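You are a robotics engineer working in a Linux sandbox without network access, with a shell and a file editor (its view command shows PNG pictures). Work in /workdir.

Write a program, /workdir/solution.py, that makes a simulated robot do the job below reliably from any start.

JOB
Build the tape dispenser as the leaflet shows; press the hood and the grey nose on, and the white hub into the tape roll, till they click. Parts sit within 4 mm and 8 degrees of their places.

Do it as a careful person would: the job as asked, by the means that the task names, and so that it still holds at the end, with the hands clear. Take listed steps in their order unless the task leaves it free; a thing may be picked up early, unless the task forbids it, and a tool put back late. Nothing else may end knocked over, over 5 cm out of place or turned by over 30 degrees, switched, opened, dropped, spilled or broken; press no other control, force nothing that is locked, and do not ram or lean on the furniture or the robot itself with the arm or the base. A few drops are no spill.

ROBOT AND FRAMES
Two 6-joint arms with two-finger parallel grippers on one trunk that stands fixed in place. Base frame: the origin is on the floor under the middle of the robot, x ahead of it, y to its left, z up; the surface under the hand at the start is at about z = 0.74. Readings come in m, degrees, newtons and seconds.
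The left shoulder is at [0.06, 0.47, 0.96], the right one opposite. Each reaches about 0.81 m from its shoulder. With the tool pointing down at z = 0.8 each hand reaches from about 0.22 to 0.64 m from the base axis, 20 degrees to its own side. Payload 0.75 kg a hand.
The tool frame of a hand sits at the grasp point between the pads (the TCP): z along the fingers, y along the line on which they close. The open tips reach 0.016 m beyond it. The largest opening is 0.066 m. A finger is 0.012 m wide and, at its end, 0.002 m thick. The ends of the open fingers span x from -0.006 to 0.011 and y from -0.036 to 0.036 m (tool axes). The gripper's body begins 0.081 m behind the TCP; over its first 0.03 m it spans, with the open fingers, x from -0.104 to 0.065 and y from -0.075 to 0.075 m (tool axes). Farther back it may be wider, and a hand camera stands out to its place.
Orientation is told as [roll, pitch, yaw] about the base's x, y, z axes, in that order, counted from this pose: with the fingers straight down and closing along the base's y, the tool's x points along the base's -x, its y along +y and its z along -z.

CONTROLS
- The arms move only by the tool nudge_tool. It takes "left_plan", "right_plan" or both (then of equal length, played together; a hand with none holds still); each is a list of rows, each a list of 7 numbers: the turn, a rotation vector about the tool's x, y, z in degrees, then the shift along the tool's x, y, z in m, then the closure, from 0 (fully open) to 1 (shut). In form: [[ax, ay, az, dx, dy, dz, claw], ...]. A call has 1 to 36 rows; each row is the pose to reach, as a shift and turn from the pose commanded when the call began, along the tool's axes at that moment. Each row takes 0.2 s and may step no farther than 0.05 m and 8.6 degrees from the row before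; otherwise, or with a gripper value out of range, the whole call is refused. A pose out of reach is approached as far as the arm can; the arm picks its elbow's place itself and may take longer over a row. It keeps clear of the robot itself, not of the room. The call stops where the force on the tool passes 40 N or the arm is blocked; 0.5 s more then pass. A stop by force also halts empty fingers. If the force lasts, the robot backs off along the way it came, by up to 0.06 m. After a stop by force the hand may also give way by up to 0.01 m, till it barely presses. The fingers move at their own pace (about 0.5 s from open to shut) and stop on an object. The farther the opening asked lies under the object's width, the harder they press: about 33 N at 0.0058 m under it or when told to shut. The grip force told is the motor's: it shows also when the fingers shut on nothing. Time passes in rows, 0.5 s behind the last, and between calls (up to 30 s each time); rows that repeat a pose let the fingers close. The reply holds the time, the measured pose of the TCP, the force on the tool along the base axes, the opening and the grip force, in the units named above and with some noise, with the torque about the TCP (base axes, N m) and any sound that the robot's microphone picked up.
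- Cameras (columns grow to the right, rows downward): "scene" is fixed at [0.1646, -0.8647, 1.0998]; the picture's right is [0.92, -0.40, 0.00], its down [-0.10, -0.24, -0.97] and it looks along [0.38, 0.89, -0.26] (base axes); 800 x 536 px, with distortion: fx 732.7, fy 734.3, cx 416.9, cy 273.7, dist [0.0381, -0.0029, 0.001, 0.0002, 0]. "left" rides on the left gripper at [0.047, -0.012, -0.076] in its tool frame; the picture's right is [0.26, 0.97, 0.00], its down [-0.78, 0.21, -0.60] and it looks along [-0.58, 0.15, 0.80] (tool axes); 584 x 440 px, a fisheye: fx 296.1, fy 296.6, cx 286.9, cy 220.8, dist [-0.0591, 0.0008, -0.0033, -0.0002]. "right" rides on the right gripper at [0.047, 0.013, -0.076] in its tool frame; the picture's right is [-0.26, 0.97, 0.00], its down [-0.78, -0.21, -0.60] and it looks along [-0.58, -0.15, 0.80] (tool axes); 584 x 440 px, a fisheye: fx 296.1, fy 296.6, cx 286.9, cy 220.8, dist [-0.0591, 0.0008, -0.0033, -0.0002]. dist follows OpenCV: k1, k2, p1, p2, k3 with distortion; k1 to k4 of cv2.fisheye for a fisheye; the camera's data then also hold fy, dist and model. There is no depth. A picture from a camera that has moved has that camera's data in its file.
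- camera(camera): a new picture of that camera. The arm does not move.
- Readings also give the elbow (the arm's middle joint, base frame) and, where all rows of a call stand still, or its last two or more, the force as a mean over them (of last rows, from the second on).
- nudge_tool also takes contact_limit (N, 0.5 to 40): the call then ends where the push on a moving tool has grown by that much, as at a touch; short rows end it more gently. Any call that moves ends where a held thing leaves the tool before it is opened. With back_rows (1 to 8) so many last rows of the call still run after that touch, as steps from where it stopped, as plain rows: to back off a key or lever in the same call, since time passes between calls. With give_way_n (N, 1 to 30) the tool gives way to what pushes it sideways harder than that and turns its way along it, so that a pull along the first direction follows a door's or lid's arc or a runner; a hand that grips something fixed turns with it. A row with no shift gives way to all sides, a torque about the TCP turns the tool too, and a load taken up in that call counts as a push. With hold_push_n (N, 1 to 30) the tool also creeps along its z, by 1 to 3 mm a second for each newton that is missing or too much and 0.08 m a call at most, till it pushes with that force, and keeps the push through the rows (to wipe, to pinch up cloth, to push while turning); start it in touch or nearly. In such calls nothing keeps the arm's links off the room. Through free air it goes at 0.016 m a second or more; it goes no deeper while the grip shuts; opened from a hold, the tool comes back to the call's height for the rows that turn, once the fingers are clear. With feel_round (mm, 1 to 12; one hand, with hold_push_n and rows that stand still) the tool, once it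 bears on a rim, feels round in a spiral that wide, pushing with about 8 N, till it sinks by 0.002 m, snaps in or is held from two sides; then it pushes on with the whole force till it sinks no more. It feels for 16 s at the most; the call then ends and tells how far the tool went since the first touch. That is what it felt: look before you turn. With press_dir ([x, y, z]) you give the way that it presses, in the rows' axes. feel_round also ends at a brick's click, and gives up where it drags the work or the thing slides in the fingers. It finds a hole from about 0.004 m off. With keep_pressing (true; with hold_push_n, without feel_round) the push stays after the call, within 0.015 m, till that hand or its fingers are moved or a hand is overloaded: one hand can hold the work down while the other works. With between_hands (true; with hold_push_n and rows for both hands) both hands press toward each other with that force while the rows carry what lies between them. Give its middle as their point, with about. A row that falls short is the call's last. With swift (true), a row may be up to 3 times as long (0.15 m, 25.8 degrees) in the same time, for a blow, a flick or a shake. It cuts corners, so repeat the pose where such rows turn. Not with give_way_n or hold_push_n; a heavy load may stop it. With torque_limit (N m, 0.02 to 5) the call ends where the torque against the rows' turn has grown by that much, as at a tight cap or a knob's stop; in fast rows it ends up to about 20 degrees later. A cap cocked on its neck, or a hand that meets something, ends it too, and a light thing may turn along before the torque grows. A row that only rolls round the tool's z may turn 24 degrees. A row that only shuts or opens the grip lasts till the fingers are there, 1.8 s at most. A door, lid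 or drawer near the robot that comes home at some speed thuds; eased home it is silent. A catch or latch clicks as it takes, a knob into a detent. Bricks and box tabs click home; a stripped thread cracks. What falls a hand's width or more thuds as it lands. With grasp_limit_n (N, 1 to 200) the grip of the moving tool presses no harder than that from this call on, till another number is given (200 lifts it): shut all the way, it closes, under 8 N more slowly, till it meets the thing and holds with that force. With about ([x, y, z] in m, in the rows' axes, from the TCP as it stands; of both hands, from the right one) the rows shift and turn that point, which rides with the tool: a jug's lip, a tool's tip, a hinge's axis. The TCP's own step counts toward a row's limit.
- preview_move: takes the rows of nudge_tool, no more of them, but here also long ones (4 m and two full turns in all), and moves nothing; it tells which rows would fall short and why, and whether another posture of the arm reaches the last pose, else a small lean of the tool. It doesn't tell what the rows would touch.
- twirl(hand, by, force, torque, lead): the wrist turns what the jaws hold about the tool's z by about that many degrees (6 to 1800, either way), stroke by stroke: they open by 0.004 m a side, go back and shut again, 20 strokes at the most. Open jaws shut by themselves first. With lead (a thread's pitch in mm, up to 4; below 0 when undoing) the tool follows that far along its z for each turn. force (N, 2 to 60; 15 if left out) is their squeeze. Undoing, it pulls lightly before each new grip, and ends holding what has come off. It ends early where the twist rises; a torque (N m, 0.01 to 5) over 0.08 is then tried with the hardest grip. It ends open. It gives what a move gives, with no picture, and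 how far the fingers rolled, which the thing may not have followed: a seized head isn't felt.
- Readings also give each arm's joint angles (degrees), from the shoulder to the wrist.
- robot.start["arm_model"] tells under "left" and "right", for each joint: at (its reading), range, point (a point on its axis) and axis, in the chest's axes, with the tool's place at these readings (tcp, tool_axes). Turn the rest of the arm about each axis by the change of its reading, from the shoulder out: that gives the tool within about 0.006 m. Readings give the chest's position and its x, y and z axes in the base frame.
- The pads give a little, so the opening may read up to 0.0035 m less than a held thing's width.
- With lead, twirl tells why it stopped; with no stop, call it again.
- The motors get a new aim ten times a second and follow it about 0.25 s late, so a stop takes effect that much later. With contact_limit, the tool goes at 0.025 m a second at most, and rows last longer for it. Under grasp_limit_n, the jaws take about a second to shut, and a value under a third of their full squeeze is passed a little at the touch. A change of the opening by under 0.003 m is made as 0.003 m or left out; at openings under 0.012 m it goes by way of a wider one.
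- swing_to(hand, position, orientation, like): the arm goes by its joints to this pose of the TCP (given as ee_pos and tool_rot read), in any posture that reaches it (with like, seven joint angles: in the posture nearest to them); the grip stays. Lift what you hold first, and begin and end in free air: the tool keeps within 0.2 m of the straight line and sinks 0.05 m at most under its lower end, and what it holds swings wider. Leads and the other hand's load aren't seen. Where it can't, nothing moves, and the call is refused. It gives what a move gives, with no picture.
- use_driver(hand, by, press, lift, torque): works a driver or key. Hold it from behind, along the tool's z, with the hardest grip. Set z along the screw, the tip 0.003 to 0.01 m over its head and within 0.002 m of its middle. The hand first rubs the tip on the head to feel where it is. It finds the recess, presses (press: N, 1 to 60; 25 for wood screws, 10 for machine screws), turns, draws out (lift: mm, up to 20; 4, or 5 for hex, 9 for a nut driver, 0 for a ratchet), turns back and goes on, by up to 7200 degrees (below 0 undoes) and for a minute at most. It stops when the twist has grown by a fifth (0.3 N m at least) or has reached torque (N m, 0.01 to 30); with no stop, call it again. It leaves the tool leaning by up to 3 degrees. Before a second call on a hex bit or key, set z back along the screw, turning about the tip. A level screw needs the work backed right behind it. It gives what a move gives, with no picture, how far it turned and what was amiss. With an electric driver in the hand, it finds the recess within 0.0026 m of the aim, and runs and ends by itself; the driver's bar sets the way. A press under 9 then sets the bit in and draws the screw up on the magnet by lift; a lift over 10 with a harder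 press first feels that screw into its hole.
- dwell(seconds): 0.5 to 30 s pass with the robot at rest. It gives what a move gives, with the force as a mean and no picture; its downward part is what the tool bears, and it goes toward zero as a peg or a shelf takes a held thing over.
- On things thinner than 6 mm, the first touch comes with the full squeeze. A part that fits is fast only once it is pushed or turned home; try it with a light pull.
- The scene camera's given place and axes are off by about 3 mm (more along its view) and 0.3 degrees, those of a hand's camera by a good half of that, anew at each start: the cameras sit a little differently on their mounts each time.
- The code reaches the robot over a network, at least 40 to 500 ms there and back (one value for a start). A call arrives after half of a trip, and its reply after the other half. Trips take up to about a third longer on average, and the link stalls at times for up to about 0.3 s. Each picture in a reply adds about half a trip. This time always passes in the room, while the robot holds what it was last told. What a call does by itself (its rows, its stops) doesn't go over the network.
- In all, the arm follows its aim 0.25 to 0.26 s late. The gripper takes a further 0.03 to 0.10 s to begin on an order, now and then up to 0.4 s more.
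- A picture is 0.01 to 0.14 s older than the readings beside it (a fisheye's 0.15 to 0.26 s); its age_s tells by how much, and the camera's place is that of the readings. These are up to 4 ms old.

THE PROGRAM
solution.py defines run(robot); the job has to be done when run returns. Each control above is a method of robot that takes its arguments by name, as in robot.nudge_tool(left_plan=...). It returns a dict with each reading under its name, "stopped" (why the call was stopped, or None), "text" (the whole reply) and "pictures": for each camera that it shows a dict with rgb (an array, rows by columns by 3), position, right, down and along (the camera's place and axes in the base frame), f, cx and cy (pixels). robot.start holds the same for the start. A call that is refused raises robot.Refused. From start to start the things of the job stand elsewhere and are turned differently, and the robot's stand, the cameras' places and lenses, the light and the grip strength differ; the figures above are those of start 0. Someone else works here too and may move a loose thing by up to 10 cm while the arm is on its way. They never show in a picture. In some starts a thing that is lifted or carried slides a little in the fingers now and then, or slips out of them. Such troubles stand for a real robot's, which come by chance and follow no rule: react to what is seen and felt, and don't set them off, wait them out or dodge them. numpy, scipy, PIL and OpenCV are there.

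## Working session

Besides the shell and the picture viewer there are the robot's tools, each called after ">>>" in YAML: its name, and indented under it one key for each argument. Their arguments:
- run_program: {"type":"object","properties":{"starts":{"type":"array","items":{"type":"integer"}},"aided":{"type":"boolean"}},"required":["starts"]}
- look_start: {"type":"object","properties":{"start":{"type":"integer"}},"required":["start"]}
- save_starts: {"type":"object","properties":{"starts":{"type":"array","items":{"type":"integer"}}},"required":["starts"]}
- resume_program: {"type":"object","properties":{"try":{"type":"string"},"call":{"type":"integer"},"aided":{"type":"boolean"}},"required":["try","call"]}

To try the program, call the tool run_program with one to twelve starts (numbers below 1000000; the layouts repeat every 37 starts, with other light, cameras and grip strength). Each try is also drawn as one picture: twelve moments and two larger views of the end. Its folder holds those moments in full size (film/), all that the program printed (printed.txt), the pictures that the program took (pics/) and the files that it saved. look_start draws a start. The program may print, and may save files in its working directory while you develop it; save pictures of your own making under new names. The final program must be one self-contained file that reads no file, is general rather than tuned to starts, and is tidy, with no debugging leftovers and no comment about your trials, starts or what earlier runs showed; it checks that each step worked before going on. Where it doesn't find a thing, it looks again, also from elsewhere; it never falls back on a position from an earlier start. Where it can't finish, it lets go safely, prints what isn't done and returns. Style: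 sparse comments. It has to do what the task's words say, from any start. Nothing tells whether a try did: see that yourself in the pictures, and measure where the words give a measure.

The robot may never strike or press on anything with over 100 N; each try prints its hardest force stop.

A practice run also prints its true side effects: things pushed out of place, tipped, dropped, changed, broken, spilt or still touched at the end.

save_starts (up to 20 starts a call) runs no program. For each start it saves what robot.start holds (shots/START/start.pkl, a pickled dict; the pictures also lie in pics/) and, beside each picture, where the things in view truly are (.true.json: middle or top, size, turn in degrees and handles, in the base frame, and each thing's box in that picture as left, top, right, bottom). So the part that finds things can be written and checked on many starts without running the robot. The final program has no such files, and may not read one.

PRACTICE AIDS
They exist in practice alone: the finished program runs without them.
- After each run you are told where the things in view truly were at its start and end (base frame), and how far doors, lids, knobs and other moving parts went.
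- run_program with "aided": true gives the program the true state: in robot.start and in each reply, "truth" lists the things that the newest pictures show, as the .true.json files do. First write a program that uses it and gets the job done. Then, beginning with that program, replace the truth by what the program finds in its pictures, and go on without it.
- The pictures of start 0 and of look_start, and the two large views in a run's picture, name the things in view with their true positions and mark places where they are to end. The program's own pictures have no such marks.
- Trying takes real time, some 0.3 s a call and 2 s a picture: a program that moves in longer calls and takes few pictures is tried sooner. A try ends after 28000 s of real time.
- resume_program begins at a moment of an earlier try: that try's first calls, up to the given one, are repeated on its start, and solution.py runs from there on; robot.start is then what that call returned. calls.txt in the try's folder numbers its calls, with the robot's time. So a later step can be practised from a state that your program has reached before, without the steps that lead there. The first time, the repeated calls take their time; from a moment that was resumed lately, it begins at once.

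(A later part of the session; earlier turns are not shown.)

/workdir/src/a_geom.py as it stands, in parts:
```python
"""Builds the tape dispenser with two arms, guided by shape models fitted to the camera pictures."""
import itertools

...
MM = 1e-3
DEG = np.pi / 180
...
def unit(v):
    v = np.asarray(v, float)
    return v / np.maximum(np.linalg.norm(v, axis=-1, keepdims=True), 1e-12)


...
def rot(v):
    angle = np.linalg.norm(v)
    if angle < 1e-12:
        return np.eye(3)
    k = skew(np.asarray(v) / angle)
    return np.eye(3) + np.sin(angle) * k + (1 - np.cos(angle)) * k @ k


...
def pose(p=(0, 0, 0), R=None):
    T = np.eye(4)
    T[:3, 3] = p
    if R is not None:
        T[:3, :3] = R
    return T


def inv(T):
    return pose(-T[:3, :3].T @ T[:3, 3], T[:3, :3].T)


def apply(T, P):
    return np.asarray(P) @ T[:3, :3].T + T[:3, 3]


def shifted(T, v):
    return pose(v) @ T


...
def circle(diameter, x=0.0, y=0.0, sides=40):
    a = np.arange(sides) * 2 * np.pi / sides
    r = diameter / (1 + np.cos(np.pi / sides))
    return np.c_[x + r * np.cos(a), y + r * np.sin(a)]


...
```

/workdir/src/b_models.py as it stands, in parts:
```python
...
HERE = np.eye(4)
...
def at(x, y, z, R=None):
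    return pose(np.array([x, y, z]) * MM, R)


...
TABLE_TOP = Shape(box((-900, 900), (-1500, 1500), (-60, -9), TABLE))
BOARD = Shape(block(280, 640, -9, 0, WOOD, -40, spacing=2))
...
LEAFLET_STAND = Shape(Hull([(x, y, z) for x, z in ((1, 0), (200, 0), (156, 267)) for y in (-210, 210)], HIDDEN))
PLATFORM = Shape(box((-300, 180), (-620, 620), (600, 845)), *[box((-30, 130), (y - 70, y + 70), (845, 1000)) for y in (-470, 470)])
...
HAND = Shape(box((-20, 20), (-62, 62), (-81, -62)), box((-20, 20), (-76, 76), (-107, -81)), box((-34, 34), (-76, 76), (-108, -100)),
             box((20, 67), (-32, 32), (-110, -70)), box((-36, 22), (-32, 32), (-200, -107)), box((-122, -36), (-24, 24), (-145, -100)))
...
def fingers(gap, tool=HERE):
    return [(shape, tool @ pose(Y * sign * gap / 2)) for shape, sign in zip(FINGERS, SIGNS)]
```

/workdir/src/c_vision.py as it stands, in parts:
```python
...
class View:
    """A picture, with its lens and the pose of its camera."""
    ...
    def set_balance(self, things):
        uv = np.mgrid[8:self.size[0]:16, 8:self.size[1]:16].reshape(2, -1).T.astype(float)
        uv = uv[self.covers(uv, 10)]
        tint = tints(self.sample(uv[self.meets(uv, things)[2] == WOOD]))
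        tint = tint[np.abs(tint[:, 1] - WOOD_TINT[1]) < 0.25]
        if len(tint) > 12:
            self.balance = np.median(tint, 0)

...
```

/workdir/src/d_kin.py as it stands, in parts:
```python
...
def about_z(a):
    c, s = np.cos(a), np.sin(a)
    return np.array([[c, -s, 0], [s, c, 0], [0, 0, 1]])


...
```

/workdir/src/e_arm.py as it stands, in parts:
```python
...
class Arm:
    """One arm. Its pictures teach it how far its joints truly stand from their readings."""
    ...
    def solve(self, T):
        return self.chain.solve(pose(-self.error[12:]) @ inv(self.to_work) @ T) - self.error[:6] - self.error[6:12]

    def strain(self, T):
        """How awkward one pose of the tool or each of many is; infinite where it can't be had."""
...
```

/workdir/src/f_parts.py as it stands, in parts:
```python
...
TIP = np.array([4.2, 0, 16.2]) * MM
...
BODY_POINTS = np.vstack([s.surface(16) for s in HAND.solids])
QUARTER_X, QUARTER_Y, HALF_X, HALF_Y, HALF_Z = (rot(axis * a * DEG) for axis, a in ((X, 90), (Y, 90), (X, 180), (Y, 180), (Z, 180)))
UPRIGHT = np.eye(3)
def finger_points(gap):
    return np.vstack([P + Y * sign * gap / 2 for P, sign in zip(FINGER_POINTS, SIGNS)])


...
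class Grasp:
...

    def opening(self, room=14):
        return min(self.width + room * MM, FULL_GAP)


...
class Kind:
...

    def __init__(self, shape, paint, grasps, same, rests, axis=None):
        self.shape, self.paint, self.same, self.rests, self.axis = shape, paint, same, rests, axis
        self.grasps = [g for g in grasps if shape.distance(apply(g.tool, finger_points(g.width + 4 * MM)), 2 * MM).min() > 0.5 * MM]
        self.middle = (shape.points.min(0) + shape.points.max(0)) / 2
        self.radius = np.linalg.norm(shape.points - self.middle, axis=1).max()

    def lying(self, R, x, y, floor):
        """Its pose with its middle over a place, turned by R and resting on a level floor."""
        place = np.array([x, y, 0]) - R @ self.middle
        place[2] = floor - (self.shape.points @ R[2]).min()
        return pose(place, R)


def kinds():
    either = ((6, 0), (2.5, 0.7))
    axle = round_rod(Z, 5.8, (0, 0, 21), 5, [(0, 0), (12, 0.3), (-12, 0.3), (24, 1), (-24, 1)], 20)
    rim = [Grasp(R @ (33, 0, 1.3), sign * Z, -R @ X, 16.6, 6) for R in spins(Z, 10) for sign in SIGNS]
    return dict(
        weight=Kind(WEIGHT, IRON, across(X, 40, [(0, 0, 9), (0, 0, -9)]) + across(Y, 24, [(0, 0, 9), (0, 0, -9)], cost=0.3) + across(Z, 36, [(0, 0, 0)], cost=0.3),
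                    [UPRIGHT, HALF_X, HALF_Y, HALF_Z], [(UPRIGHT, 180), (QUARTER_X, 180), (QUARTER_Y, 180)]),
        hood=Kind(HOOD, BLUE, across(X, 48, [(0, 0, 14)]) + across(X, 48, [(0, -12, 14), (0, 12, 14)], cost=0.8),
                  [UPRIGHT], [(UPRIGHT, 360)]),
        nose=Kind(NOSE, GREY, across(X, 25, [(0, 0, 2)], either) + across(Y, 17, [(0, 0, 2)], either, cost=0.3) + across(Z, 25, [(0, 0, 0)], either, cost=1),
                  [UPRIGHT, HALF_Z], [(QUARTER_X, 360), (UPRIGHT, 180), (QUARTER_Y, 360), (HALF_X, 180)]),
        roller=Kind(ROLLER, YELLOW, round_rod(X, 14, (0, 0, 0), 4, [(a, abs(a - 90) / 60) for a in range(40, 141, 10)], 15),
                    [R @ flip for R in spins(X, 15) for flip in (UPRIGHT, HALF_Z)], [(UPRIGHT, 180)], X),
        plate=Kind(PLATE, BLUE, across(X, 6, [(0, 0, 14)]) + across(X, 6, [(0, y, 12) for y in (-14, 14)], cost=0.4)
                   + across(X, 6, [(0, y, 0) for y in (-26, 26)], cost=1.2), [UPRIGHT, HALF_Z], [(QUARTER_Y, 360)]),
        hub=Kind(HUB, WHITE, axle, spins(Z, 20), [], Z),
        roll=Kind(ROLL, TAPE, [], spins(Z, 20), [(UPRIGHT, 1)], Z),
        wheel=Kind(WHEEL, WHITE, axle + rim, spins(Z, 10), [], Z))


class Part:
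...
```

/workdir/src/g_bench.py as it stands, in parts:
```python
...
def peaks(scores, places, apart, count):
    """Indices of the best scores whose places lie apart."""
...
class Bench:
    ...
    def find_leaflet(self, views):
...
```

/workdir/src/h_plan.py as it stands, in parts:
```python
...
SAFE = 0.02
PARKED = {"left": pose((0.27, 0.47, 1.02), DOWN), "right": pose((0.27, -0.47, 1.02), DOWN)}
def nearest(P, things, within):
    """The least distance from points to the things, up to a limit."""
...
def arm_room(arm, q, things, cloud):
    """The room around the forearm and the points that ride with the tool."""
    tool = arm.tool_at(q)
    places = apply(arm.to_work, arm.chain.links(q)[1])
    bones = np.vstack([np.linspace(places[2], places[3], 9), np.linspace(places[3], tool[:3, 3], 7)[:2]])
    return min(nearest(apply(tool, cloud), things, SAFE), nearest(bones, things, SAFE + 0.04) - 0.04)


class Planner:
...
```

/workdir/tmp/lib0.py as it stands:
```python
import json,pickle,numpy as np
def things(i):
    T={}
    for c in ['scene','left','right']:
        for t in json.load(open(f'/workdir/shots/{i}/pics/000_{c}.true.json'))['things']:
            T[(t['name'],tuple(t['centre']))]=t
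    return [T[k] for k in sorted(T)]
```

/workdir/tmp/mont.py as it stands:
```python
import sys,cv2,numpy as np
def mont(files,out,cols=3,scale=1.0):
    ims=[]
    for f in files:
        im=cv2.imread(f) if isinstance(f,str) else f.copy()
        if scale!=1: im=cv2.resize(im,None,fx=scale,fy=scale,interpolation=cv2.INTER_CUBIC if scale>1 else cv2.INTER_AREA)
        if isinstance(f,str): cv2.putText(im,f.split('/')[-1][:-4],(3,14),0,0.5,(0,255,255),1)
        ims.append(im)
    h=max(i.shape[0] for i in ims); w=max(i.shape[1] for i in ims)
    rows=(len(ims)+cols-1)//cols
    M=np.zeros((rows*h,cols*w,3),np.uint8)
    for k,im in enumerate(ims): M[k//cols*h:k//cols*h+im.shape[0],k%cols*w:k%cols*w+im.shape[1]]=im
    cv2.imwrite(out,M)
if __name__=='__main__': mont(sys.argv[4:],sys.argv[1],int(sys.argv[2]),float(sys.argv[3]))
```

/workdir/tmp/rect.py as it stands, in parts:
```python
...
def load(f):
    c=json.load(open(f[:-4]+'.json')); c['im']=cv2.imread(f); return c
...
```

View /workdir/tmp/a.png

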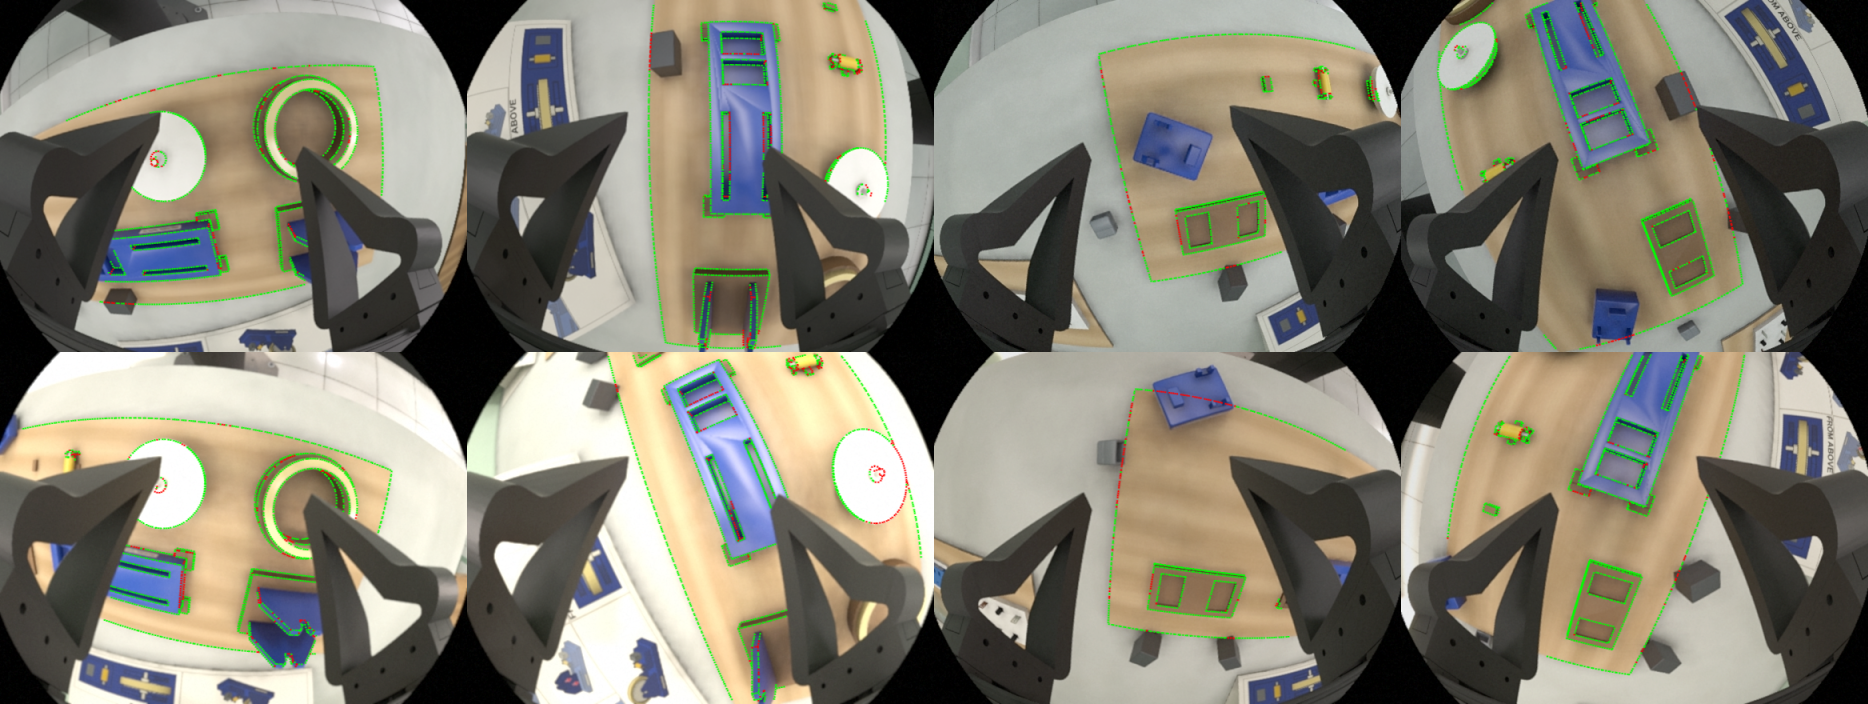

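```bash
cd /workdir && cat >> src/h_plan.py <<'E'
def way_out(tool):
    """The direction in which open fingers come to a part and leave it: between back and up."""
    up = Z - tool[:3, 1] * tool[2, 1]
    return unit(up - tool[:3, 2])


class Route:
    """The cheapest chain of holds that brings a part to one of its goals: at once, by setting it down, or by a hand-over."""

    def __init__(self, planner, part, goals, refused=()):
        self.planner, self.bench, self.part = planner, planner.bench, part
        arms = self.bench.arms
        holder = next((arm for arm in arms if arm.held is part), None)
        self.grasps = part.kind.grasps + ([part.grasp.moved_to(inv(part.grip))] if holder else [])
        self.holds = [(arm, grasp) for arm in arms for grasp in self.grasps]
        self.tools = np.array([grasp.tool for grasp in self.grasps])
        self.checked, self.things = {}, self.bench.things(part) + self.bench.furniture
        own = np.array([grasp.cost for _, grasp in self.holds])
        own[[len(self.grasps) - 1, -1] if holder else []] = np.inf
        if holder:
            first = np.where([arm is holder and grasp is self.grasps[-1] for arm, grasp in self.holds], 0.0, np.inf)
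        else:
            first = self.verified(np.array([part.pose]), 2.5 * MM)[0] + own
            first += [3 * sum(arm is a and np.abs(grasp.tool - g.tool).max() < 0.3 for a, g in refused) for arm, grasp in self.holds]
        last = self.verified(np.array(goals), 0.8 * MM) + np.where([grasp.skewed for _, grasp in self.holds], np.inf, 0)
        last += np.tile(self.poor_sight(np.array(goals)), len(arms))
        self.cost, self.legs = np.inf, []
        if np.isfinite(first.min() + last.min()):
            self.search(first, last, goals, own)

    def poor_sight(self, goals):
        """A camera that looks straight down tells best how the part stands over its seat."""
        sight = (goals[:, None, 2, :3] * (self.tools[:, :3, :3] @ unit([-47, 0, 86]))).sum(-1)
        return 1.5 * (1 + sight)

    def strains(self, places, rise=0.035):
        """The cost of each hold with the part at each place."""
        tools = places[:, None] @ self.tools
        raised = tools.copy()
        raised[..., 2, 3] += rise
        tips = tools[..., 2, 3] + tools[..., 2, :3] @ TIP - np.abs(tools[..., 2, 1]) * np.array([g.opening(8) for g in self.grasps]) / 2
        under = np.where(tips < np.array([apply(T, self.part.shape.points)[:, 2].min() for T in places])[:, None] - 8 * MM, np.inf, 0)
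        return np.hstack([np.maximum(arm.strain(tools), arm.strain(raised)) + (under if rise else 0) for arm in self.bench.arms])

    def tightness(self, place, h, least):
        """The cost of having little room for a hold; infinite with less than the least."""
        arm, grasp = self.holds[h]
        tool = place @ grasp.tool
        key = (arm.side, least, round(grasp.width, 4), (np.rint(tool[:3] * (300, 300, 300, 2000)) + 0.0).tobytes())
        if key not in self.checked:
            cloud = np.vstack([finger_points(grasp.opening(9 if least > MM else 3)), finger_points(grasp.width)[::2]])
            rooms = [np.inf, np.inf]
            for back in (0, 0.015, 0.04):
                T = shifted(tool, way_out(tool) * back)
                q = arm.solve(T)
                rooms[0] = min(rooms[0], nearest(apply(T, cloud), self.things, 8 * MM))
                rooms[1] = min(rooms[1], arm_room(arm, q, self.things, BODY_POINTS) if rooms[0] > least and np.isfinite(q[1]) else 0)
                if rooms[1] < 8 * MM:
                    break
            self.checked[key] = np.inf if rooms[1] < 8 * MM else 2 * (1 - (rooms[0] - least) / (8 * MM - least)) ** 3 + (2 - 2 * rooms[1] / SAFE) ** 2
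        return self.checked[key]

    def verified(self, places, least):
        costs = self.strains(places)
        for s, h in np.argwhere(costs < 12):
            costs[s, h] += self.tightness(places[s], h, least)
        return np.where(costs < 12, costs, np.inf)

    def set_down_places(self):
        kind = self.part.kind
        spots = np.array([(x, y, 0) for x in range(-150, 90, 15) for y in range(-290, 300, 15)]) * MM
        ring = np.c_[circle(2 * kind.radius, sides=12), np.full(12, 4 * MM)]
        things = [thing for thing in self.things if thing[0] not in (BOARD, TABLE_TOP)]
        spots = spots[np.all(np.abs(spots[:, :2] - (-0.04, 0)) < np.array([0.135, 0.315]) - kind.radius, axis=1)]
        rooms = np.array([nearest(np.vstack([spot + ring, spot + ring * (0.4, 0.4, 1)]), things, 0.04) for spot in spots])
        chosen = []
        for arm in self.bench.arms:
            reach = np.linalg.norm(spots - apply(arm.to_work, arm.chain.shoulder), axis=1)
            merit = np.where(rooms > 0.012, 5 * rooms - np.abs(reach - 0.5) - 0.2 * np.linalg.norm(spots - self.part.pose[:3, 3], axis=1), -np.inf)
            chosen += peaks(merit, spots, 0.07, 2)
        return [kind.lying(about_z(a * DEG) @ R @ same, *spots[k, :2], 0) for k in set(chosen) for R, period in kind.stands
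                for same in kind.same for a in range(0, period, 15)]

    def hand_over_places(self):
        rng = np.random.default_rng(0)
        middles = apply(self.bench.arms[0].to_work, rng.uniform((0.33, -0.1, 0.87), (0.47, 0.1, 0.96), (700, 3)))
        return [pose(p, R) for p, R in zip(middles, Rotation.from_quat(rng.normal(size=(700, 4))).as_matrix())]

    def hands_agree(self, h1, h2):
        g1, g2 = self.holds[h1][1], self.holds[h2][1]
        cloud = apply(inv(g1.tool) @ g2.tool, np.vstack([BODY_POINTS, finger_points(g2.opening())]))
        return nearest(cloud, fingers(g1.opening(8)), 0.01) > 0.008 and nearest(cloud, [(HAND, HERE)], 0.03) > 0.025

    def search(self, first, last, goals, own):
        closing = last.min(0)
        if (first + closing).min() < 5:
            h = (first + closing).argmin()
            self.cost, self.legs = (first + closing)[h], [(*self.holds[h], "seat", goals[last[:, h].argmin()])]
            return
        places = {"board": self.set_down_places(), "air": self.hand_over_places() if self.part.kind.radius > 0.04 else []}
        costs = {how: self.strains(np.array(P), 0.035 * (how == "board")) for how, P in places.items() if P}
        side = np.array([arm.side for arm, _ in self.holds])
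        tips, along = (np.tile(v, (len(self.bench.arms), 1)) for v in (self.tools[:, :3, :3] @ TIP + self.tools[:, :3, 3], self.tools[:, :3, 2]))
        pair = np.where((side[:, None] != side) & (along @ along.T < 0.3) & (np.linalg.norm(tips[:, None] - tips, axis=2) > 0.025), 1 + along @ along.T, np.inf)
        paid = set()
        for _ in range(300):
            levels, links = [first], []
            for _ in range(2):
                level, link = self.transfers(levels[-1], costs, pair)
                levels, links = levels + [level + own], links + [link]
            n, h = np.unravel_index((levels + closing).argmin(), (3, len(first)))
            total, legs, sound = levels[n][h] + closing[h], [(*self.holds[h], "seat", goals[last[:, h].argmin()])], True
            if not np.isfinite(total):
                return
            for link in links[:n][::-1]:
                how, s, before = link[h]
                for k in (before, h):
                    if (how, s, k) not in paid:
                        paid.add((how, s, k))
                        extra = self.tightness(places[how][s], k, 2.5 * MM)
                        costs[how][s, k] += extra
                        sound &= extra < 1
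                if how == "air" and not self.hands_agree(before, h):
                    pair[before, h], sound = np.inf, False
                h, legs = before, [(*self.holds[before], how, places[how][s])] + legs
            if sound:
                self.cost, self.legs = total, legs
                return

    @staticmethod
    def transfers(level, costs, pair):
        """The cost of getting to each hold by one more change of grip, and how."""
        best, link = np.full(len(level), np.inf), {}
        for how, C in costs.items():
            if how == "board":
                givers = (level + C).argmin(1)
                options = [(givers, (level + C).min(1)[:, None] + C + 3)]
            else:
                options = [(np.full(len(C), h), level[h] + C[:, h, None] + C + pair[h] + 4) for h in np.argsort(level)[:12] if np.isfinite(level[h])]
            for givers, table in options:
                stations, values = table.argmin(0), table.min(0)
                for h in np.flatnonzero(values < best):
                    best[h], link[h] = values[h], (how, stations[h], givers[stations[h]])
        return best, link


E
python3 - <<'E'
s=open('src/f_parts.py').read()
s=s.replace('''    def opening(self''','''    def moved_to(self, tool):
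        other = copy.copy(self)
        other.tool = tool
        return other

    def opening(self''')
s=s.replace("def __init__(self, shape, paint, grasps, same, rests, axis=None):\n        self.shape, self.paint, self.same, self.rests, self.axis = shape, paint, same, rests, axis",
"def __init__(self, shape, paint, grasps, same, rests, stands=0, axis=None):\n        self.shape, self.paint, self.same, self.rests, self.stands, self.axis = shape, paint, same, rests, rests[:stands], axis")
s=s.replace("(QUARTER_Y, 180)]),","(QUARTER_Y, 180)], 2),").replace("[(UPRIGHT, 360)]),","[(UPRIGHT, 360)], 1),").replace("(HALF_X, 180)]),","(HALF_X, 180)], 2),")
s=s.replace("], X),","], axis=X),").replace("], Z)","], axis=Z)")
open('src/f_parts.py','w').write(s)
s=open('src/a_geom.py').read()
s=s.replace("import itertools","import copy\nimport itertools")
open('src/a_geom.py','w').write(s)
E
cd tmp && cat > tplan.py <<'E'
from dev import *
from lib0 import things
P=pickle.load(open('startposes.pkl','rb')); rng=np.random.default_rng(0)
def setup(i):
    s=pickle.load(open(f'../shots/{i}/start.pkl','rb')); T=things(i); W=pose(np.r_[[t for t in T if t['name']=='dispenser base'][0]['centre'][:2],0.749])
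    rb=types.SimpleNamespace(start=s); b=Bench(rb); b.arms=[Arm(rb,side,W) for side in PARKED]; V=[]
    for a in b.arms: a.q=a.chain.solve(PARKED[a.side])
    for c in('scene','left','right'):
        v=View(s['pictures'][c]); v.pose=P[i,c][0]; v.set_balance(b.things()); V.append(v)
    b.furniture=[(PLATFORM,inv(W))]
    if b.find_leaflet(V): b.furniture.append((LEAFLET_STAND,b.leaflet))
    ws=list(b.weights)
    for t in T:
        p=ws.pop() if 'iron' in t['name'] else b.hood if 'hood' in t['name'] else b.nose if 'nose' in t['name'] else None
        if p is None: continue
        c=np.array(t['centre'])-W[:3,3]; R=about_z((t['yaw']+90)*DEG); tilt=t['tilt']
        if tilt>=80: R=R@QUARTER_X; tilt-=90
        out=-Y if c[1]<-0.305 and abs(c[0]+0.04)<0.125 else X*np.sign(c[0]); R=rot(np.cross(Z,out)*tilt*DEG)@R
        p.pose=pose(c-R@p.kind.middle,R)
    return b,W
def desc(r,part):
    out=[]; place=part.pose
    for arm,g,how,T in r.legs:
        a,c=place@g.tool,T@g.tool; place=T
        out.append(f"{arm.side[0].upper()}{g.width*1e3:.0f}{'s'*g.skewed}:{np.degrees(np.arccos(-a[2,2])):.0f}>{np.degrees(np.arccos(-c[2,2])):.0f}{how[0]}")
    return f'{r.cost:.1f} '+','.join(out)
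if __name__=='__main__':
  done=set()
  for i in map(int,sys.argv[2:]):
    b,W=setup(i); pl=Planner(b); t0=time.time(); line=f'{i} {W[:2,3]}'
    def do(p,seats):
        global line
        r=Route(pl,p,[S@pose(R=R) for S in seats for R in p.kind.same]); line+=f' | {p.name[:2]} '+desc(r,p); p.pose=r.legs[-1][3] if r.legs else seats[0]
    pockets=[at(0,-38,24),at(0,-70,24)]
    if sys.argv[1]=='a':
        for w in b.weights:
            do(w,pockets); pockets=[S for S in pockets if abs(S[1,3]-w.pose[1,3])>0.01]
        do(b.hood,[at(0,-54,22)]); do(b.nose,[at(0,-72,60.5)])
    else:
        b.weights[0].pose,b.weights[1].pose=pockets; b.hood.pose=at(0,-54,22); b.nose.pose=at(0,-72,60.5)
        do(b.roller,[at(0,-38,59)]); slots=[at(x,42,47) for x in(-19,19)]
        for w in b.plates:
            do(w,slots); slots=[S for S in slots if abs(S[0,3]-w.pose[0,3])>0.01]
        do(b.hub,[b.roll.pose]); wheel=Part('wheel',b.kinds['wheel'],b.hub.pose); b.parts=b.parts[:-2]+[wheel]; do(wheel,[at(0,42,75,QUARTER_Y)])
    print(line,'%.0fs'%(time.time()-t0),flush=True)
E
timeout 560 python3 tplan.py a $(seq 0 11) > o1.txt 2>&1 & timeout 560 python3 tplan.py b 0 9 16 23 34 5 3 1 28 10 12 4 > o2.txt 2>&1; wait; cat o1.txt o2.txt
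```

```text
0 [ 0.55 -0.07] | we inf  | we 1.0 R40:20>20s | ho 2.6 R48:20>20s | no 3.8 R25:40>50s 1s
1 [0.5  0.08] | we 9.7 R24:45>60b,L40:20>20s | we inf  | ho 5.9 R48:0>0b,R48:40>40s | no 7.0 R25:20>70s 3s
2 [ 0.55 -0.07] | we 1.3 R24:30>30s | we 1.4 R40:20>20s | ho 2.0 R48:20>20s | no 5.8 R25:40>50s 2s
3 [0.5  0.03] | we 6.0 R40:30>30b,R40:50>40s | we 3.7 R40:30>30s | ho 1.2 R48:40>40s | no 7.5 L25:0>0b,R25:40>50s 2s
4 [0.45 0.08] | we 1.7 R40:30>30s | we 0.6 L40:20>20s | ho 3.3 R48:20>20s | no 3.7 R25:40>50s 2s
5 [ 0.5  -0.02] | we 0.9 R40:20>20s | we 6.4 R24:40>40b,R40:20>20s | ho 0.7 R48:20>20s | no 7.5 R25:5>30b,R25:40>50s 3s
6 [0.5  0.03] | we 2.0 R40:30>30s | we inf  | ho 4.6 R48:30>20s | no 7.3 R25:0>0b,R25:40>50s 3s
7 [0.5  0.03] | we 3.3 R40:40>40s | we 2.6 R40:30>30s | ho 1.4 R48:30>30s | no 7.8 L25:10>10b,R25:40>50s 3s
8 [ 0.5  -0.02] | we 4.7 R24:37>50s | we 2.8 R40:40>40s | ho 0.7 R48:24>30s | no 4.8 R25:30>60s 1s
9 [ 0.55 -0.02] | we 1.9 R24:30>30s | we 4.4 R40:40>40s | ho 2.4 R48:30>30s | no 6.0 R25:20>70s 2s
10 [ 0.45 -0.02] | we 1.0 R40:20>20s | we 0.5 R40:10>10s | ho 0.5 R48:10>10s | no 3.7 R25:40>50s 2s
11 [0.5  0.03] | we 2.6 R40:40>40s | we 5.5 R40:0>0b,R40:50>40s | ho 1.3 R48:40>40s | no 7.3 L25:0>0b,R25:40>50s 3s
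0 [ 0.55 -0.07] | ro 4.4 R14:10>10s | si 3.8 L6:50>50s | si 13.3 L6:40>38a,R6:45>40s | hu 1.1 L6:12>12s | wh 6.9 L6:0>50a,R17:41>50s 2s
9 [ 0.55 -0.02] | ro inf  | si 1.8 L6:40>40s | si 4.7 L6:50>50s | hu 0.4 L6:12>12s | wh 8.5 L6:0>50a,R17:41>60s 2s
16 [0.55 0.03] | ro inf  | si 0.7 L6:40>40s | si 2.4 L6:40>40s | hu 0.2 L6:0>0s | wh 12.3 L6:0>44a,R17:46>45a,L17:35>50s 2s
23 [0.55 0.08] | ro 5.3 L14:10>31s | si 0.4 L6:30>30s | si 1.1 L6:40>40s | hu 0.2 L6:0>0s | wh 12.0 L6:0>44a,R17:46>45a,L17:35>40s 3s
34 [ 0.5  -0.07] | ro 2.5 R14:0>0s | si 1.2 L6:40>40s | si 2.8 L6:50>50s | hu 0.4 L6:12>12s | wh 6.2 L6:0>50a,R17:41>40s 3s
5 [ 0.5  -0.02] | ro 4.1 R14:10>10s | si 0.5 L6:30>30s | si 1.2 L6:40>40s | hu 0.2 L6:0>0s | wh 6.5 L6:0>50a,R17:41>50s 3s
3 [0.5  0.03] | ro 6.6 L14:10>31s | si 0.2 L6:20>20s | si 0.5 L6:30>30s | hu 0.2 L6:0>0s | wh 7.5 L6:0>50a,R17:41>60s 3s
1 [0.5  0.08] | ro 3.1 L14:10>18s | si 0.1 L6:10>10s | si 0.2 L6:20>20s | hu 0.2 L6:0>0s | wh 11.8 L6:0>44a,R17:46>45a,L17:35>20s 3s
28 [ 0.45 -0.07] | ro 1.3 R14:0>0s | si 0.5 L6:30>30s | si 0.9 L6:40>40s | hu 0.4 L6:0>0s | wh 6.0 L6:0>50a,R17:41>30s 4s
10 [ 0.45 -0.02] | ro 2.4 R14:0>0s | si 0.2 L6:20>20s | si 0.4 L6:30>30s | hu 0.2 L6:0>0s | wh 6.2 L6:0>50a,R17:41>40s 4s
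12 [0.45 0.03] | ro 4.3 L14:0>30s | si 0.1 L6:10>10s | si 0.2 L6:20>20s | hu 0.2 L6:0>0s | wh 6.5 L6:0>50a,R17:41>50s 3s
4 [0.45 0.08] | ro 1.7 L14:0>15s | si 0.1 L6:10>10s | si 0.1 L6:10>10s | hu 0.2 L6:0>0s | wh 7.2 L6:0>50a,R17:41>60s 4s
```

```bash
cd /workdir && cat build.sh && wc -l src/*.py && cat src/a_geom.py src/b_models.py
```

```text
#!/bin/bash
# build.sh [extra dev file appended]
cd /workdir; cat src/*.py "$@" > solution.py; python3 -m py_compile solution.py && wc -l solution.py
  228 src/a_geom.py
   81 src/b_models.py
  276 src/c_vision.py
   70 src/d_kin.py
  188 src/e_arm.py
   94 src/f_parts.py
  158 src/g_bench.py
  238 src/h_plan.py
   57 src/i_job.py
 1390 total
"""Builds the tape dispenser with two arms, guided by shape models fitted to the camera pictures."""
import copy
import itertools

import cv2
import numpy as np
from scipy.spatial import ConvexHull
from scipy.spatial.transform import Rotation

MM = 1e-3
DEG = np.pi / 180
X, Y, Z = np.eye(3)


# ---------------------------------------------------------------- poses

def unit(v):
    v = np.asarray(v, float)
    return v / np.maximum(np.linalg.norm(v, axis=-1, keepdims=True), 1e-12)


def skew(v):
    return np.array([[0, -v[2], v[1]], [v[2], 0, -v[0]], [-v[1], v[0], 0]])


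def rot(v):
    angle = np.linalg.norm(v)
    if angle < 1e-12:
        return np.eye(3)
    k = skew(np.asarray(v) / angle)
    return np.eye(3) + np.sin(angle) * k + (1 - np.cos(angle)) * k @ k


def rotvec(R):
    return Rotation.from_matrix(R[:3, :3]).as_rotvec()


def pose(p=(0, 0, 0), R=None):
    T = np.eye(4)
    T[:3, 3] = p
    if R is not None:
        T[:3, :3] = R
    return T


def inv(T):
    return pose(-T[:3, :3].T @ T[:3, 3], T[:3, :3].T)


def apply(T, P):
    return np.asarray(P) @ T[:3, :3].T + T[:3, 3]


def shifted(T, v):
    return pose(v) @ T


def motion(step, pivot):
    """The motion that turns by step[3:] about the pivot and shifts by step[:3]."""
    R = rot(step[3:])
    return pose(pivot + step[:3] - R @ pivot, R)


def difference(A, B, pivot):
    """The step whose motion about the pivot takes B to A."""
    M = A @ inv(B)
    return np.r_[apply(M, pivot) - pivot, rotvec(M)]


def blend(A, B, s):
    return motion(s * difference(B, A, A[:3, 3]), A[:3, 3]) @ A


def angle_between(a, b):
    return np.arccos(np.clip(unit(a) @ unit(b), -1, 1))


def spread(shift, turn):
    """A covariance of a step from deviations in mm and degrees."""
    return np.diag(np.r_[np.broadcast_to(shift, 3) * MM, np.broadcast_to(turn, 3) * DEG] ** 2)


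# ---------------------------------------------------------------- solids

class Prism:
    """An outline with holes (mm), drawn out along the z of its frame. Bevels: lower, upper and upright edges."""

    def __init__(self, outline, lo, hi, paint, holes=(), frame=np.eye(4), bevel=0.0, spacing=1.0):
        loops = []
        for k, loop in enumerate([outline, *holes]):
            loop = np.array(loop, float) * MM
            after = np.roll(loop, -1, 0)
            anticlockwise = np.sum(loop[:, 0] * after[:, 1] - loop[:, 1] * after[:, 0]) > 0
            loops.append(loop if anticlockwise == (k == 0) else loop[::-1])
        self.corner = np.vstack(loops)
        self.side = np.vstack([np.roll(loop, -1, 0) - loop for loop in loops])
        before = np.vstack([loop - np.roll(loop, 1, 0) for loop in loops])
        self.normal, self.normal_before = (unit(np.c_[s[:, 1], -s[:, 0], 0 * s[:, 0]]) for s in (self.side, before))
        self.lo, self.hi, self.paint, self.frame = lo * MM, hi * MM, paint, frame
        self.bevel, self.spacing = np.broadcast_to(bevel, 3) * MM, spacing * MM
        self.points = apply(frame, np.vstack([np.c_[self.corner, np.full(len(self.corner), z)] for z in (self.lo, self.hi)]))
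        self.centre = (self.points.min(0) + self.points.max(0)) / 2
        self.radius = np.linalg.norm(self.points - self.centre, axis=1).max()

    def edges(self):
        """Rows of: point, run, the normals of both faces, bevel."""
        rows = []
        for c, s, n, m in zip(self.corner, self.side, self.normal, self.normal_before):
            lines = (np.r_[c, self.lo], np.r_[s, 0], -Z), (np.r_[c, self.hi], np.r_[s, 0], Z), (np.r_[c, self.lo], Z * (self.hi - self.lo), m)
            for (a, run, other), bevel in zip(lines, self.bevel):
                length = np.linalg.norm(run)
                count = max(1, round(length / self.spacing))
                t = (np.arange(count) + 0.5) / count
                t = t[np.minimum(t, 1 - t) * length > 0.8 * self.bevel.max()] if length > 4 * self.bevel.max() else t
                rest = np.r_[(np.array([run / count, n, other]) @ self.frame[:3, :3].T).ravel(), bevel]
                rows.append(np.c_[apply(self.frame, a + t[:, None] * run), np.tile(rest, (len(t), 1))])
        return np.vstack(rows)

    def cast(self, origin, rays):
        R = self.frame[:3, :3]
        o, d = (origin - self.frame[:3, 3]) @ R, rays @ R
        to, e = self.corner - o[:2], self.side
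        det = d[:, :1] * e[:, 1] - d[:, 1:2] * e[:, 0] + 1e-15
        t = (to[:, 0] * e[:, 1] - to[:, 1] * e[:, 0]) / det
        s = (d[:, 1:2] * to[:, 0] - d[:, :1] * to[:, 1]) / det
        crosses = (s >= 0) & (s < 1) & (t > 0)
        z = o[2] + t * d[:, 2:]
        wall = np.where(crosses & (z >= self.lo) & (z <= self.hi), t, np.inf)
        first = wall.argmin(1)
        depth, normal = wall[np.arange(len(d)), first], self.normal[first]
        if not self.lo < o[2] < self.hi:
            above = o[2] >= self.hi
            cap = ((self.hi if above else self.lo) - o[2]) / (d[:, 2] + 1e-15)
            on_cap = (cap > 0) & ((crosses & (t > cap[:, None])).sum(1) % 2 == 1)
            depth = np.where(on_cap, cap, depth)
            normal[on_cap] = Z if above else -Z
        return depth, normal @ R.T

    def distance(self, P):
        P = (P - self.frame[:3, 3]) @ self.frame[:3, :3]
        dx, dy = P[:, :1] - self.corner[:, 0], P[:, 1:2] - self.corner[:, 1]
        ex, ey = self.side.T
        t = np.clip((dx * ex + dy * ey) / (ex * ex + ey * ey), 0, 1)
        flat = np.hypot(dx - t * ex, dy - t * ey).min(1)
        inside = (((dy >= 0) != (dy >= ey)) & (dx < dy * ex / (ey + 1e-15))).sum(1) % 2 == 1
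        flat[inside] *= -1
        tall = np.maximum(self.lo - P[:, 2], P[:, 2] - self.hi)
        return np.hypot(np.maximum(flat, 0), np.maximum(tall, 0)) + np.minimum(np.maximum(flat, tall), 0)


class Hull:
    """The convex hull of points (mm)."""

    def __init__(self, points, paint, with_edges=False):
        self.points, self.paint, self.with_edges = np.array(points, float) * MM, paint, with_edges
        self.hull = ConvexHull(self.points)
        self.planes = np.unique(self.hull.equations.round(6), axis=0)
        self.centre = (self.points.min(0) + self.points.max(0)) / 2
        self.radius = np.linalg.norm(self.points - self.centre, axis=1).max()

    def edges(self):
        rows = [np.zeros((0, 13))]
        for i, j in itertools.combinations(range(len(self.points) if self.with_edges else 0), 2):
            faces = np.isin(self.hull.simplices, (i, j)).sum(1) == 2
            normals = self.hull.equations[faces, :3]
            if len(normals) == 2 and normals[0] @ normals[1] < 0.95:
                run = self.points[j] - self.points[i]
                count = max(1, round(np.linalg.norm(run) / MM))
                t = (np.arange(count)[:, None] + 0.5) / count
                rows.append(np.c_[self.points[i] + t * run, np.tile(np.r_[run / count, normals.ravel(), 0], (count, 1))])
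        return np.vstack(rows)

    def surface(self, spacing):
        """Points all over it, about so many mm apart."""
        points = []
        for a, b, c in self.points[self.hull.simplices]:
            n = int(np.linalg.norm([b - a, c - a, c - b], axis=1).max() / (0.7 * spacing * MM)) + 1
            i, j = np.triu_indices(n + 1)
            points.append(a + np.outer(i, b - a) / n + np.outer(n - j, c - a) / n)
        points = np.vstack(points)
        return np.vstack([self.points, points[np.unique(np.rint(points / (spacing * MM)), axis=0, return_index=True)[1]]])

    def cast(self, origin, rays):
        closing = rays @ self.planes[:, :3].T + 1e-15
        t = -(self.planes[:, :3] @ origin + self.planes[:, 3]) / closing
        entry = np.where(closing < 0, t, -np.inf)
        near, far = entry.max(1), np.where(closing > 0, t, np.inf).min(1)
        return np.where((near < far) & (near > 0), near, np.inf), self.planes[entry.argmax(1), :3]

    def distance(self, P):
        return (P @ self.planes[:, :3].T + self.planes[:, 3]).max(1)


class Shape:
    def __init__(self, *solids):
        self.solids = solids
        self.edges = np.vstack([s.edges() for s in solids])
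        self.points = np.vstack([s.points for s in solids])
        self.low, self.high = self.points.min(0), self.points.max(0)
        self.centres = np.array([s.centre for s in solids])
        self.radii = np.array([s.radius for s in solids])

    def distance(self, P, within=0.03):
        best = np.full(len(P), within)
        near = np.linalg.norm(P[:, None] - self.centres, axis=2) < self.radii + within
        for k in np.flatnonzero(near.any(0)):
            best[near[:, k]] = np.minimum(best[near[:, k]], self.solids[k].distance(P[near[:, k]]))
        return best


def rectangle(width, length, x=0.0, y=0.0):
    return [(x + a * width / 2, y + b * length / 2) for a, b in ((-1, -1), (1, -1), (1, 1), (-1, 1))]


def circle(diameter, x=0.0, y=0.0, sides=40):
    a = np.arange(sides) * 2 * np.pi / sides
    r = diameter / (1 + np.cos(np.pi / sides))
    return np.c_[x + r * np.cos(a), y + r * np.sin(a)]


def mirrored(half):
    return list(half) + [(-a, b) for a, b in reversed(half)]


def block(width, length, lo, hi, paint, x=0.0, y=0.0, **more):
    return Prism(rectangle(width, length, x, y), lo, hi, paint, **more)


# ---------------------------------------------------------------- the things, in mm
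# The work frame has its origin on the board under the middle of the dispenser's base.

ANY, HIDDEN, BLUE, WOOD, BROWN, TABLE, WHITE, TAPE, YELLOW, IRON, GREY, CAP, BLACK = range(13)
# Lowest and highest tint of each paint, counted from the board's wood.
TINTS = np.array([[(-9, -9, -9), (9, 9, 9)], [(-9, -9, -9), (9, 9, 9)],
                  [(-1.8, 0.55, -0.45), (0.3, 3, -0.08)], [(-1, -0.12, -0.05), (0.7, 0.2, 0.04)],
                  [(-1.8, -0.4, -0.1), (0.1, 0.2, 0.04)], [(-0.9, 0.25, -0.08), (0.7, 0.55, 0.03)],
                  [(-0.7, 0.1, -0.08), (0.9, 0.55, 0.03)], [(-0.9, -0.25, -0.03), (0.7, 0.4, 0.15)],
                  [(-1, -1.2, 0.12), (0.6, -0.2, 0.5)], [(-1.7, 0.08, -0.12), (-0.25, 0.6, 0.02)],
                  [(-1.5, 0.22, -0.1), (0.3, 0.6, 0.02)], [(-1.5, 0.22, -0.1), (0.3, 0.6, 0.02)],
                  [(-2.6, 0.05, -0.12), (-0.3, 0.6, 0.06)]])
TINT_DOUBT = np.array([0.35, 0.15, 0.08])
WOOD_TINT = np.array([5.0, -0.5, 0.06])
HERE = np.eye(4)
SIDEWAYS = pose(R=np.array([Y, Z, X]).T)
SIGNS = (1, -1)


def at(x, y, z, R=None):
    return pose(np.array([x, y, z]) * MM, R)


def box(xs, ys, zs, paint=HIDDEN):
    return Hull(list(itertools.product(xs, ys, zs)), paint)


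TABLE_LEVEL = -9 * MM
TABLE_TOP = Shape(box((-900, 900), (-1500, 1500), (-60, -9), TABLE))
BOARD = Shape(block(280, 640, -9, 0, WOOD, -40, spacing=2))
HOLDERS = Shape(
    *[block(7.6, 13.9, 0, 5.8, BROWN, a * 38, b * 90.25) for a in SIGNS for b in SIGNS],
    *[block(21.5, 7.6, 0, 5.8, BROWN, a * 31.05, b * 101) for a in SIGNS for b in SIGNS],
    block(57.8, 104.6, 0, 6.7, BROWN, 30, -220, holes=[rectangle(42.7, 26.6, 30, y) for y in (-190, -250)]),
    block(57.8, 104.6, 0, 2, BROWN, 30, -220),
    block(84.8, 99.8, 0, 14, BROWN, 10, 220),
    block(16.5, 8.5, 0, 6.8, BROWN, -120, -150),
    Prism(circle(103.8, -115, 210), 0, 26.7, BROWN, holes=[circle(80, -115, 210)]),
    block(29, 29, 0, 21, BROWN, -115, 70),
    block(7.7, 25.6, 0, 3.7, BROWN, -120, -65),
    *[block(3.6, 4, 0, 13.7, BROWN, -120 + a * 17.5, -65 + b * 5.25) for a in SIGNS for b in SIGNS])
BASE = Shape(block(66, 192, 0, 6, BLUE),
             block(66, 192, 6, 22, BLUE, holes=[rectangle(7, 81.3, x, 42) for x in (-19, 19)]
                   + [rectangle(41.7, 25.6, 0, y) for y in (-38, -70)]))
WEIGHT = Shape(block(40, 24, -18, 18, IRON, bevel=1))
FORK = [(16 + y, z) for y, z in mirrored([(8, 26), (8, 42), (5.1, 42), (3.1, 37.4), (3.1, 32)])]
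HOOD = Shape(block(48, 64, 0, 22, BLUE, holes=[rectangle(42, 58)], bevel=(0, 0, 2)), block(48, 64, 22, 26, BLUE, bevel=(0, 2, 2)),
             block(18, 10, 26, 37.8, BLUE, 0, -18, bevel=(0, 1, 1)),
             *[Prism(FORK, x - 2, x + 2, BLUE, frame=SIDEWAYS) for x in (-17, 17)])
NOSE = Shape(block(25, 17, -12.5, 3.5, GREY, holes=[rectangle(19, 11)], bevel=(0, 1, 1)), block(25, 17, 3.5, 12.5, CAP, bevel=(1, 1.5, 1.5)))
ROLLER = Shape(Prism(circle(14, sides=20), -13, 13, YELLOW, frame=SIDEWAYS, bevel=(0.7, 0.7, 0)),
               Prism(circle(4.5, sides=16), -21, 21, GREY, frame=SIDEWAYS))
PLATE = Shape(Prism(mirrored([(40, -41), (40, -1), (16, 41), (7, 41), (3.75, 36), (3.75, 25)]), -3, 3, BLUE, frame=SIDEWAYS))
HUB = Shape(Prism(circle(81), 7, 9.6, WHITE), Prism(circle(76), -2, 7, WHITE), Prism(circle(72), -7, -2, WHITE),
            Prism(circle(13.7, sides=20), -14.5, 14.5, WHITE), Prism(circle(5.8, sides=16), -27, 27, WHITE))
ROLL = Shape(Prism(circle(94), -7, 7, TAPE, holes=[circle(76.2)]))
WHEEL = Shape(*HUB.solids, *ROLL.solids)
LEANING = pose(R=rot(Y * 30 * DEG)) @ SIDEWAYS
LEAFLET = Shape(block(420, 300, 0, 3, WHITE, 0, 156, frame=LEANING, spacing=2),
                block(184, 63.5, -0.1, 0, BLUE, -101, 52, frame=LEANING, spacing=2))
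LEAFLET_STAND = Shape(Hull([(x, y, z) for x, z in ((1, 0), (200, 0), (156, 267)) for y in (-210, 210)], HIDDEN))
PLATFORM = Shape(box((-300, 180), (-620, 620), (600, 845)), *[box((-30, 130), (y - 70, y + 70), (845, 1000)) for y in (-470, 470)])


def finger(sign):
    tip = [(x, sign * y, z) for z, xs, ys in ((16.2, (-0.8, 9.2), (0, 1.3)), (-34, (-18.8, 18.8), (4.9, 24.7))) for x in xs for y in ys]
    profile = (-21, -33), (21, -33), (28, -39), (32, -46), (32, -53), (28, -60), (-27, -50), (-27, -58), (-21, -80), (21, -80)
    knuckle = [(x, sign * y, z) for x, z in profile for y in (4.1 - (z + 34) * 0.04, 28)]
    return Shape(Hull(tip, BLACK, with_edges=True), Hull(knuckle, HIDDEN))


FINGERS = [finger(sign) for sign in SIGNS]
HAND = Shape(box((-20, 20), (-62, 62), (-81, -62)), box((-20, 20), (-76, 76), (-107, -81)), box((-34, 34), (-76, 76), (-108, -100)),
             box((20, 67), (-32, 32), (-110, -70)), box((-36, 22), (-32, 32), (-200, -107)), box((-122, -36), (-24, 24), (-145, -100)))
HAND_CORNERS = np.vstack([HAND.solids[k].points for k in (1, 3, 5)])


def fingers(gap, tool=HERE):
    return [(shape, tool @ pose(Y * sign * gap / 2)) for shape, sign in zip(FINGERS, SIGNS)]
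```

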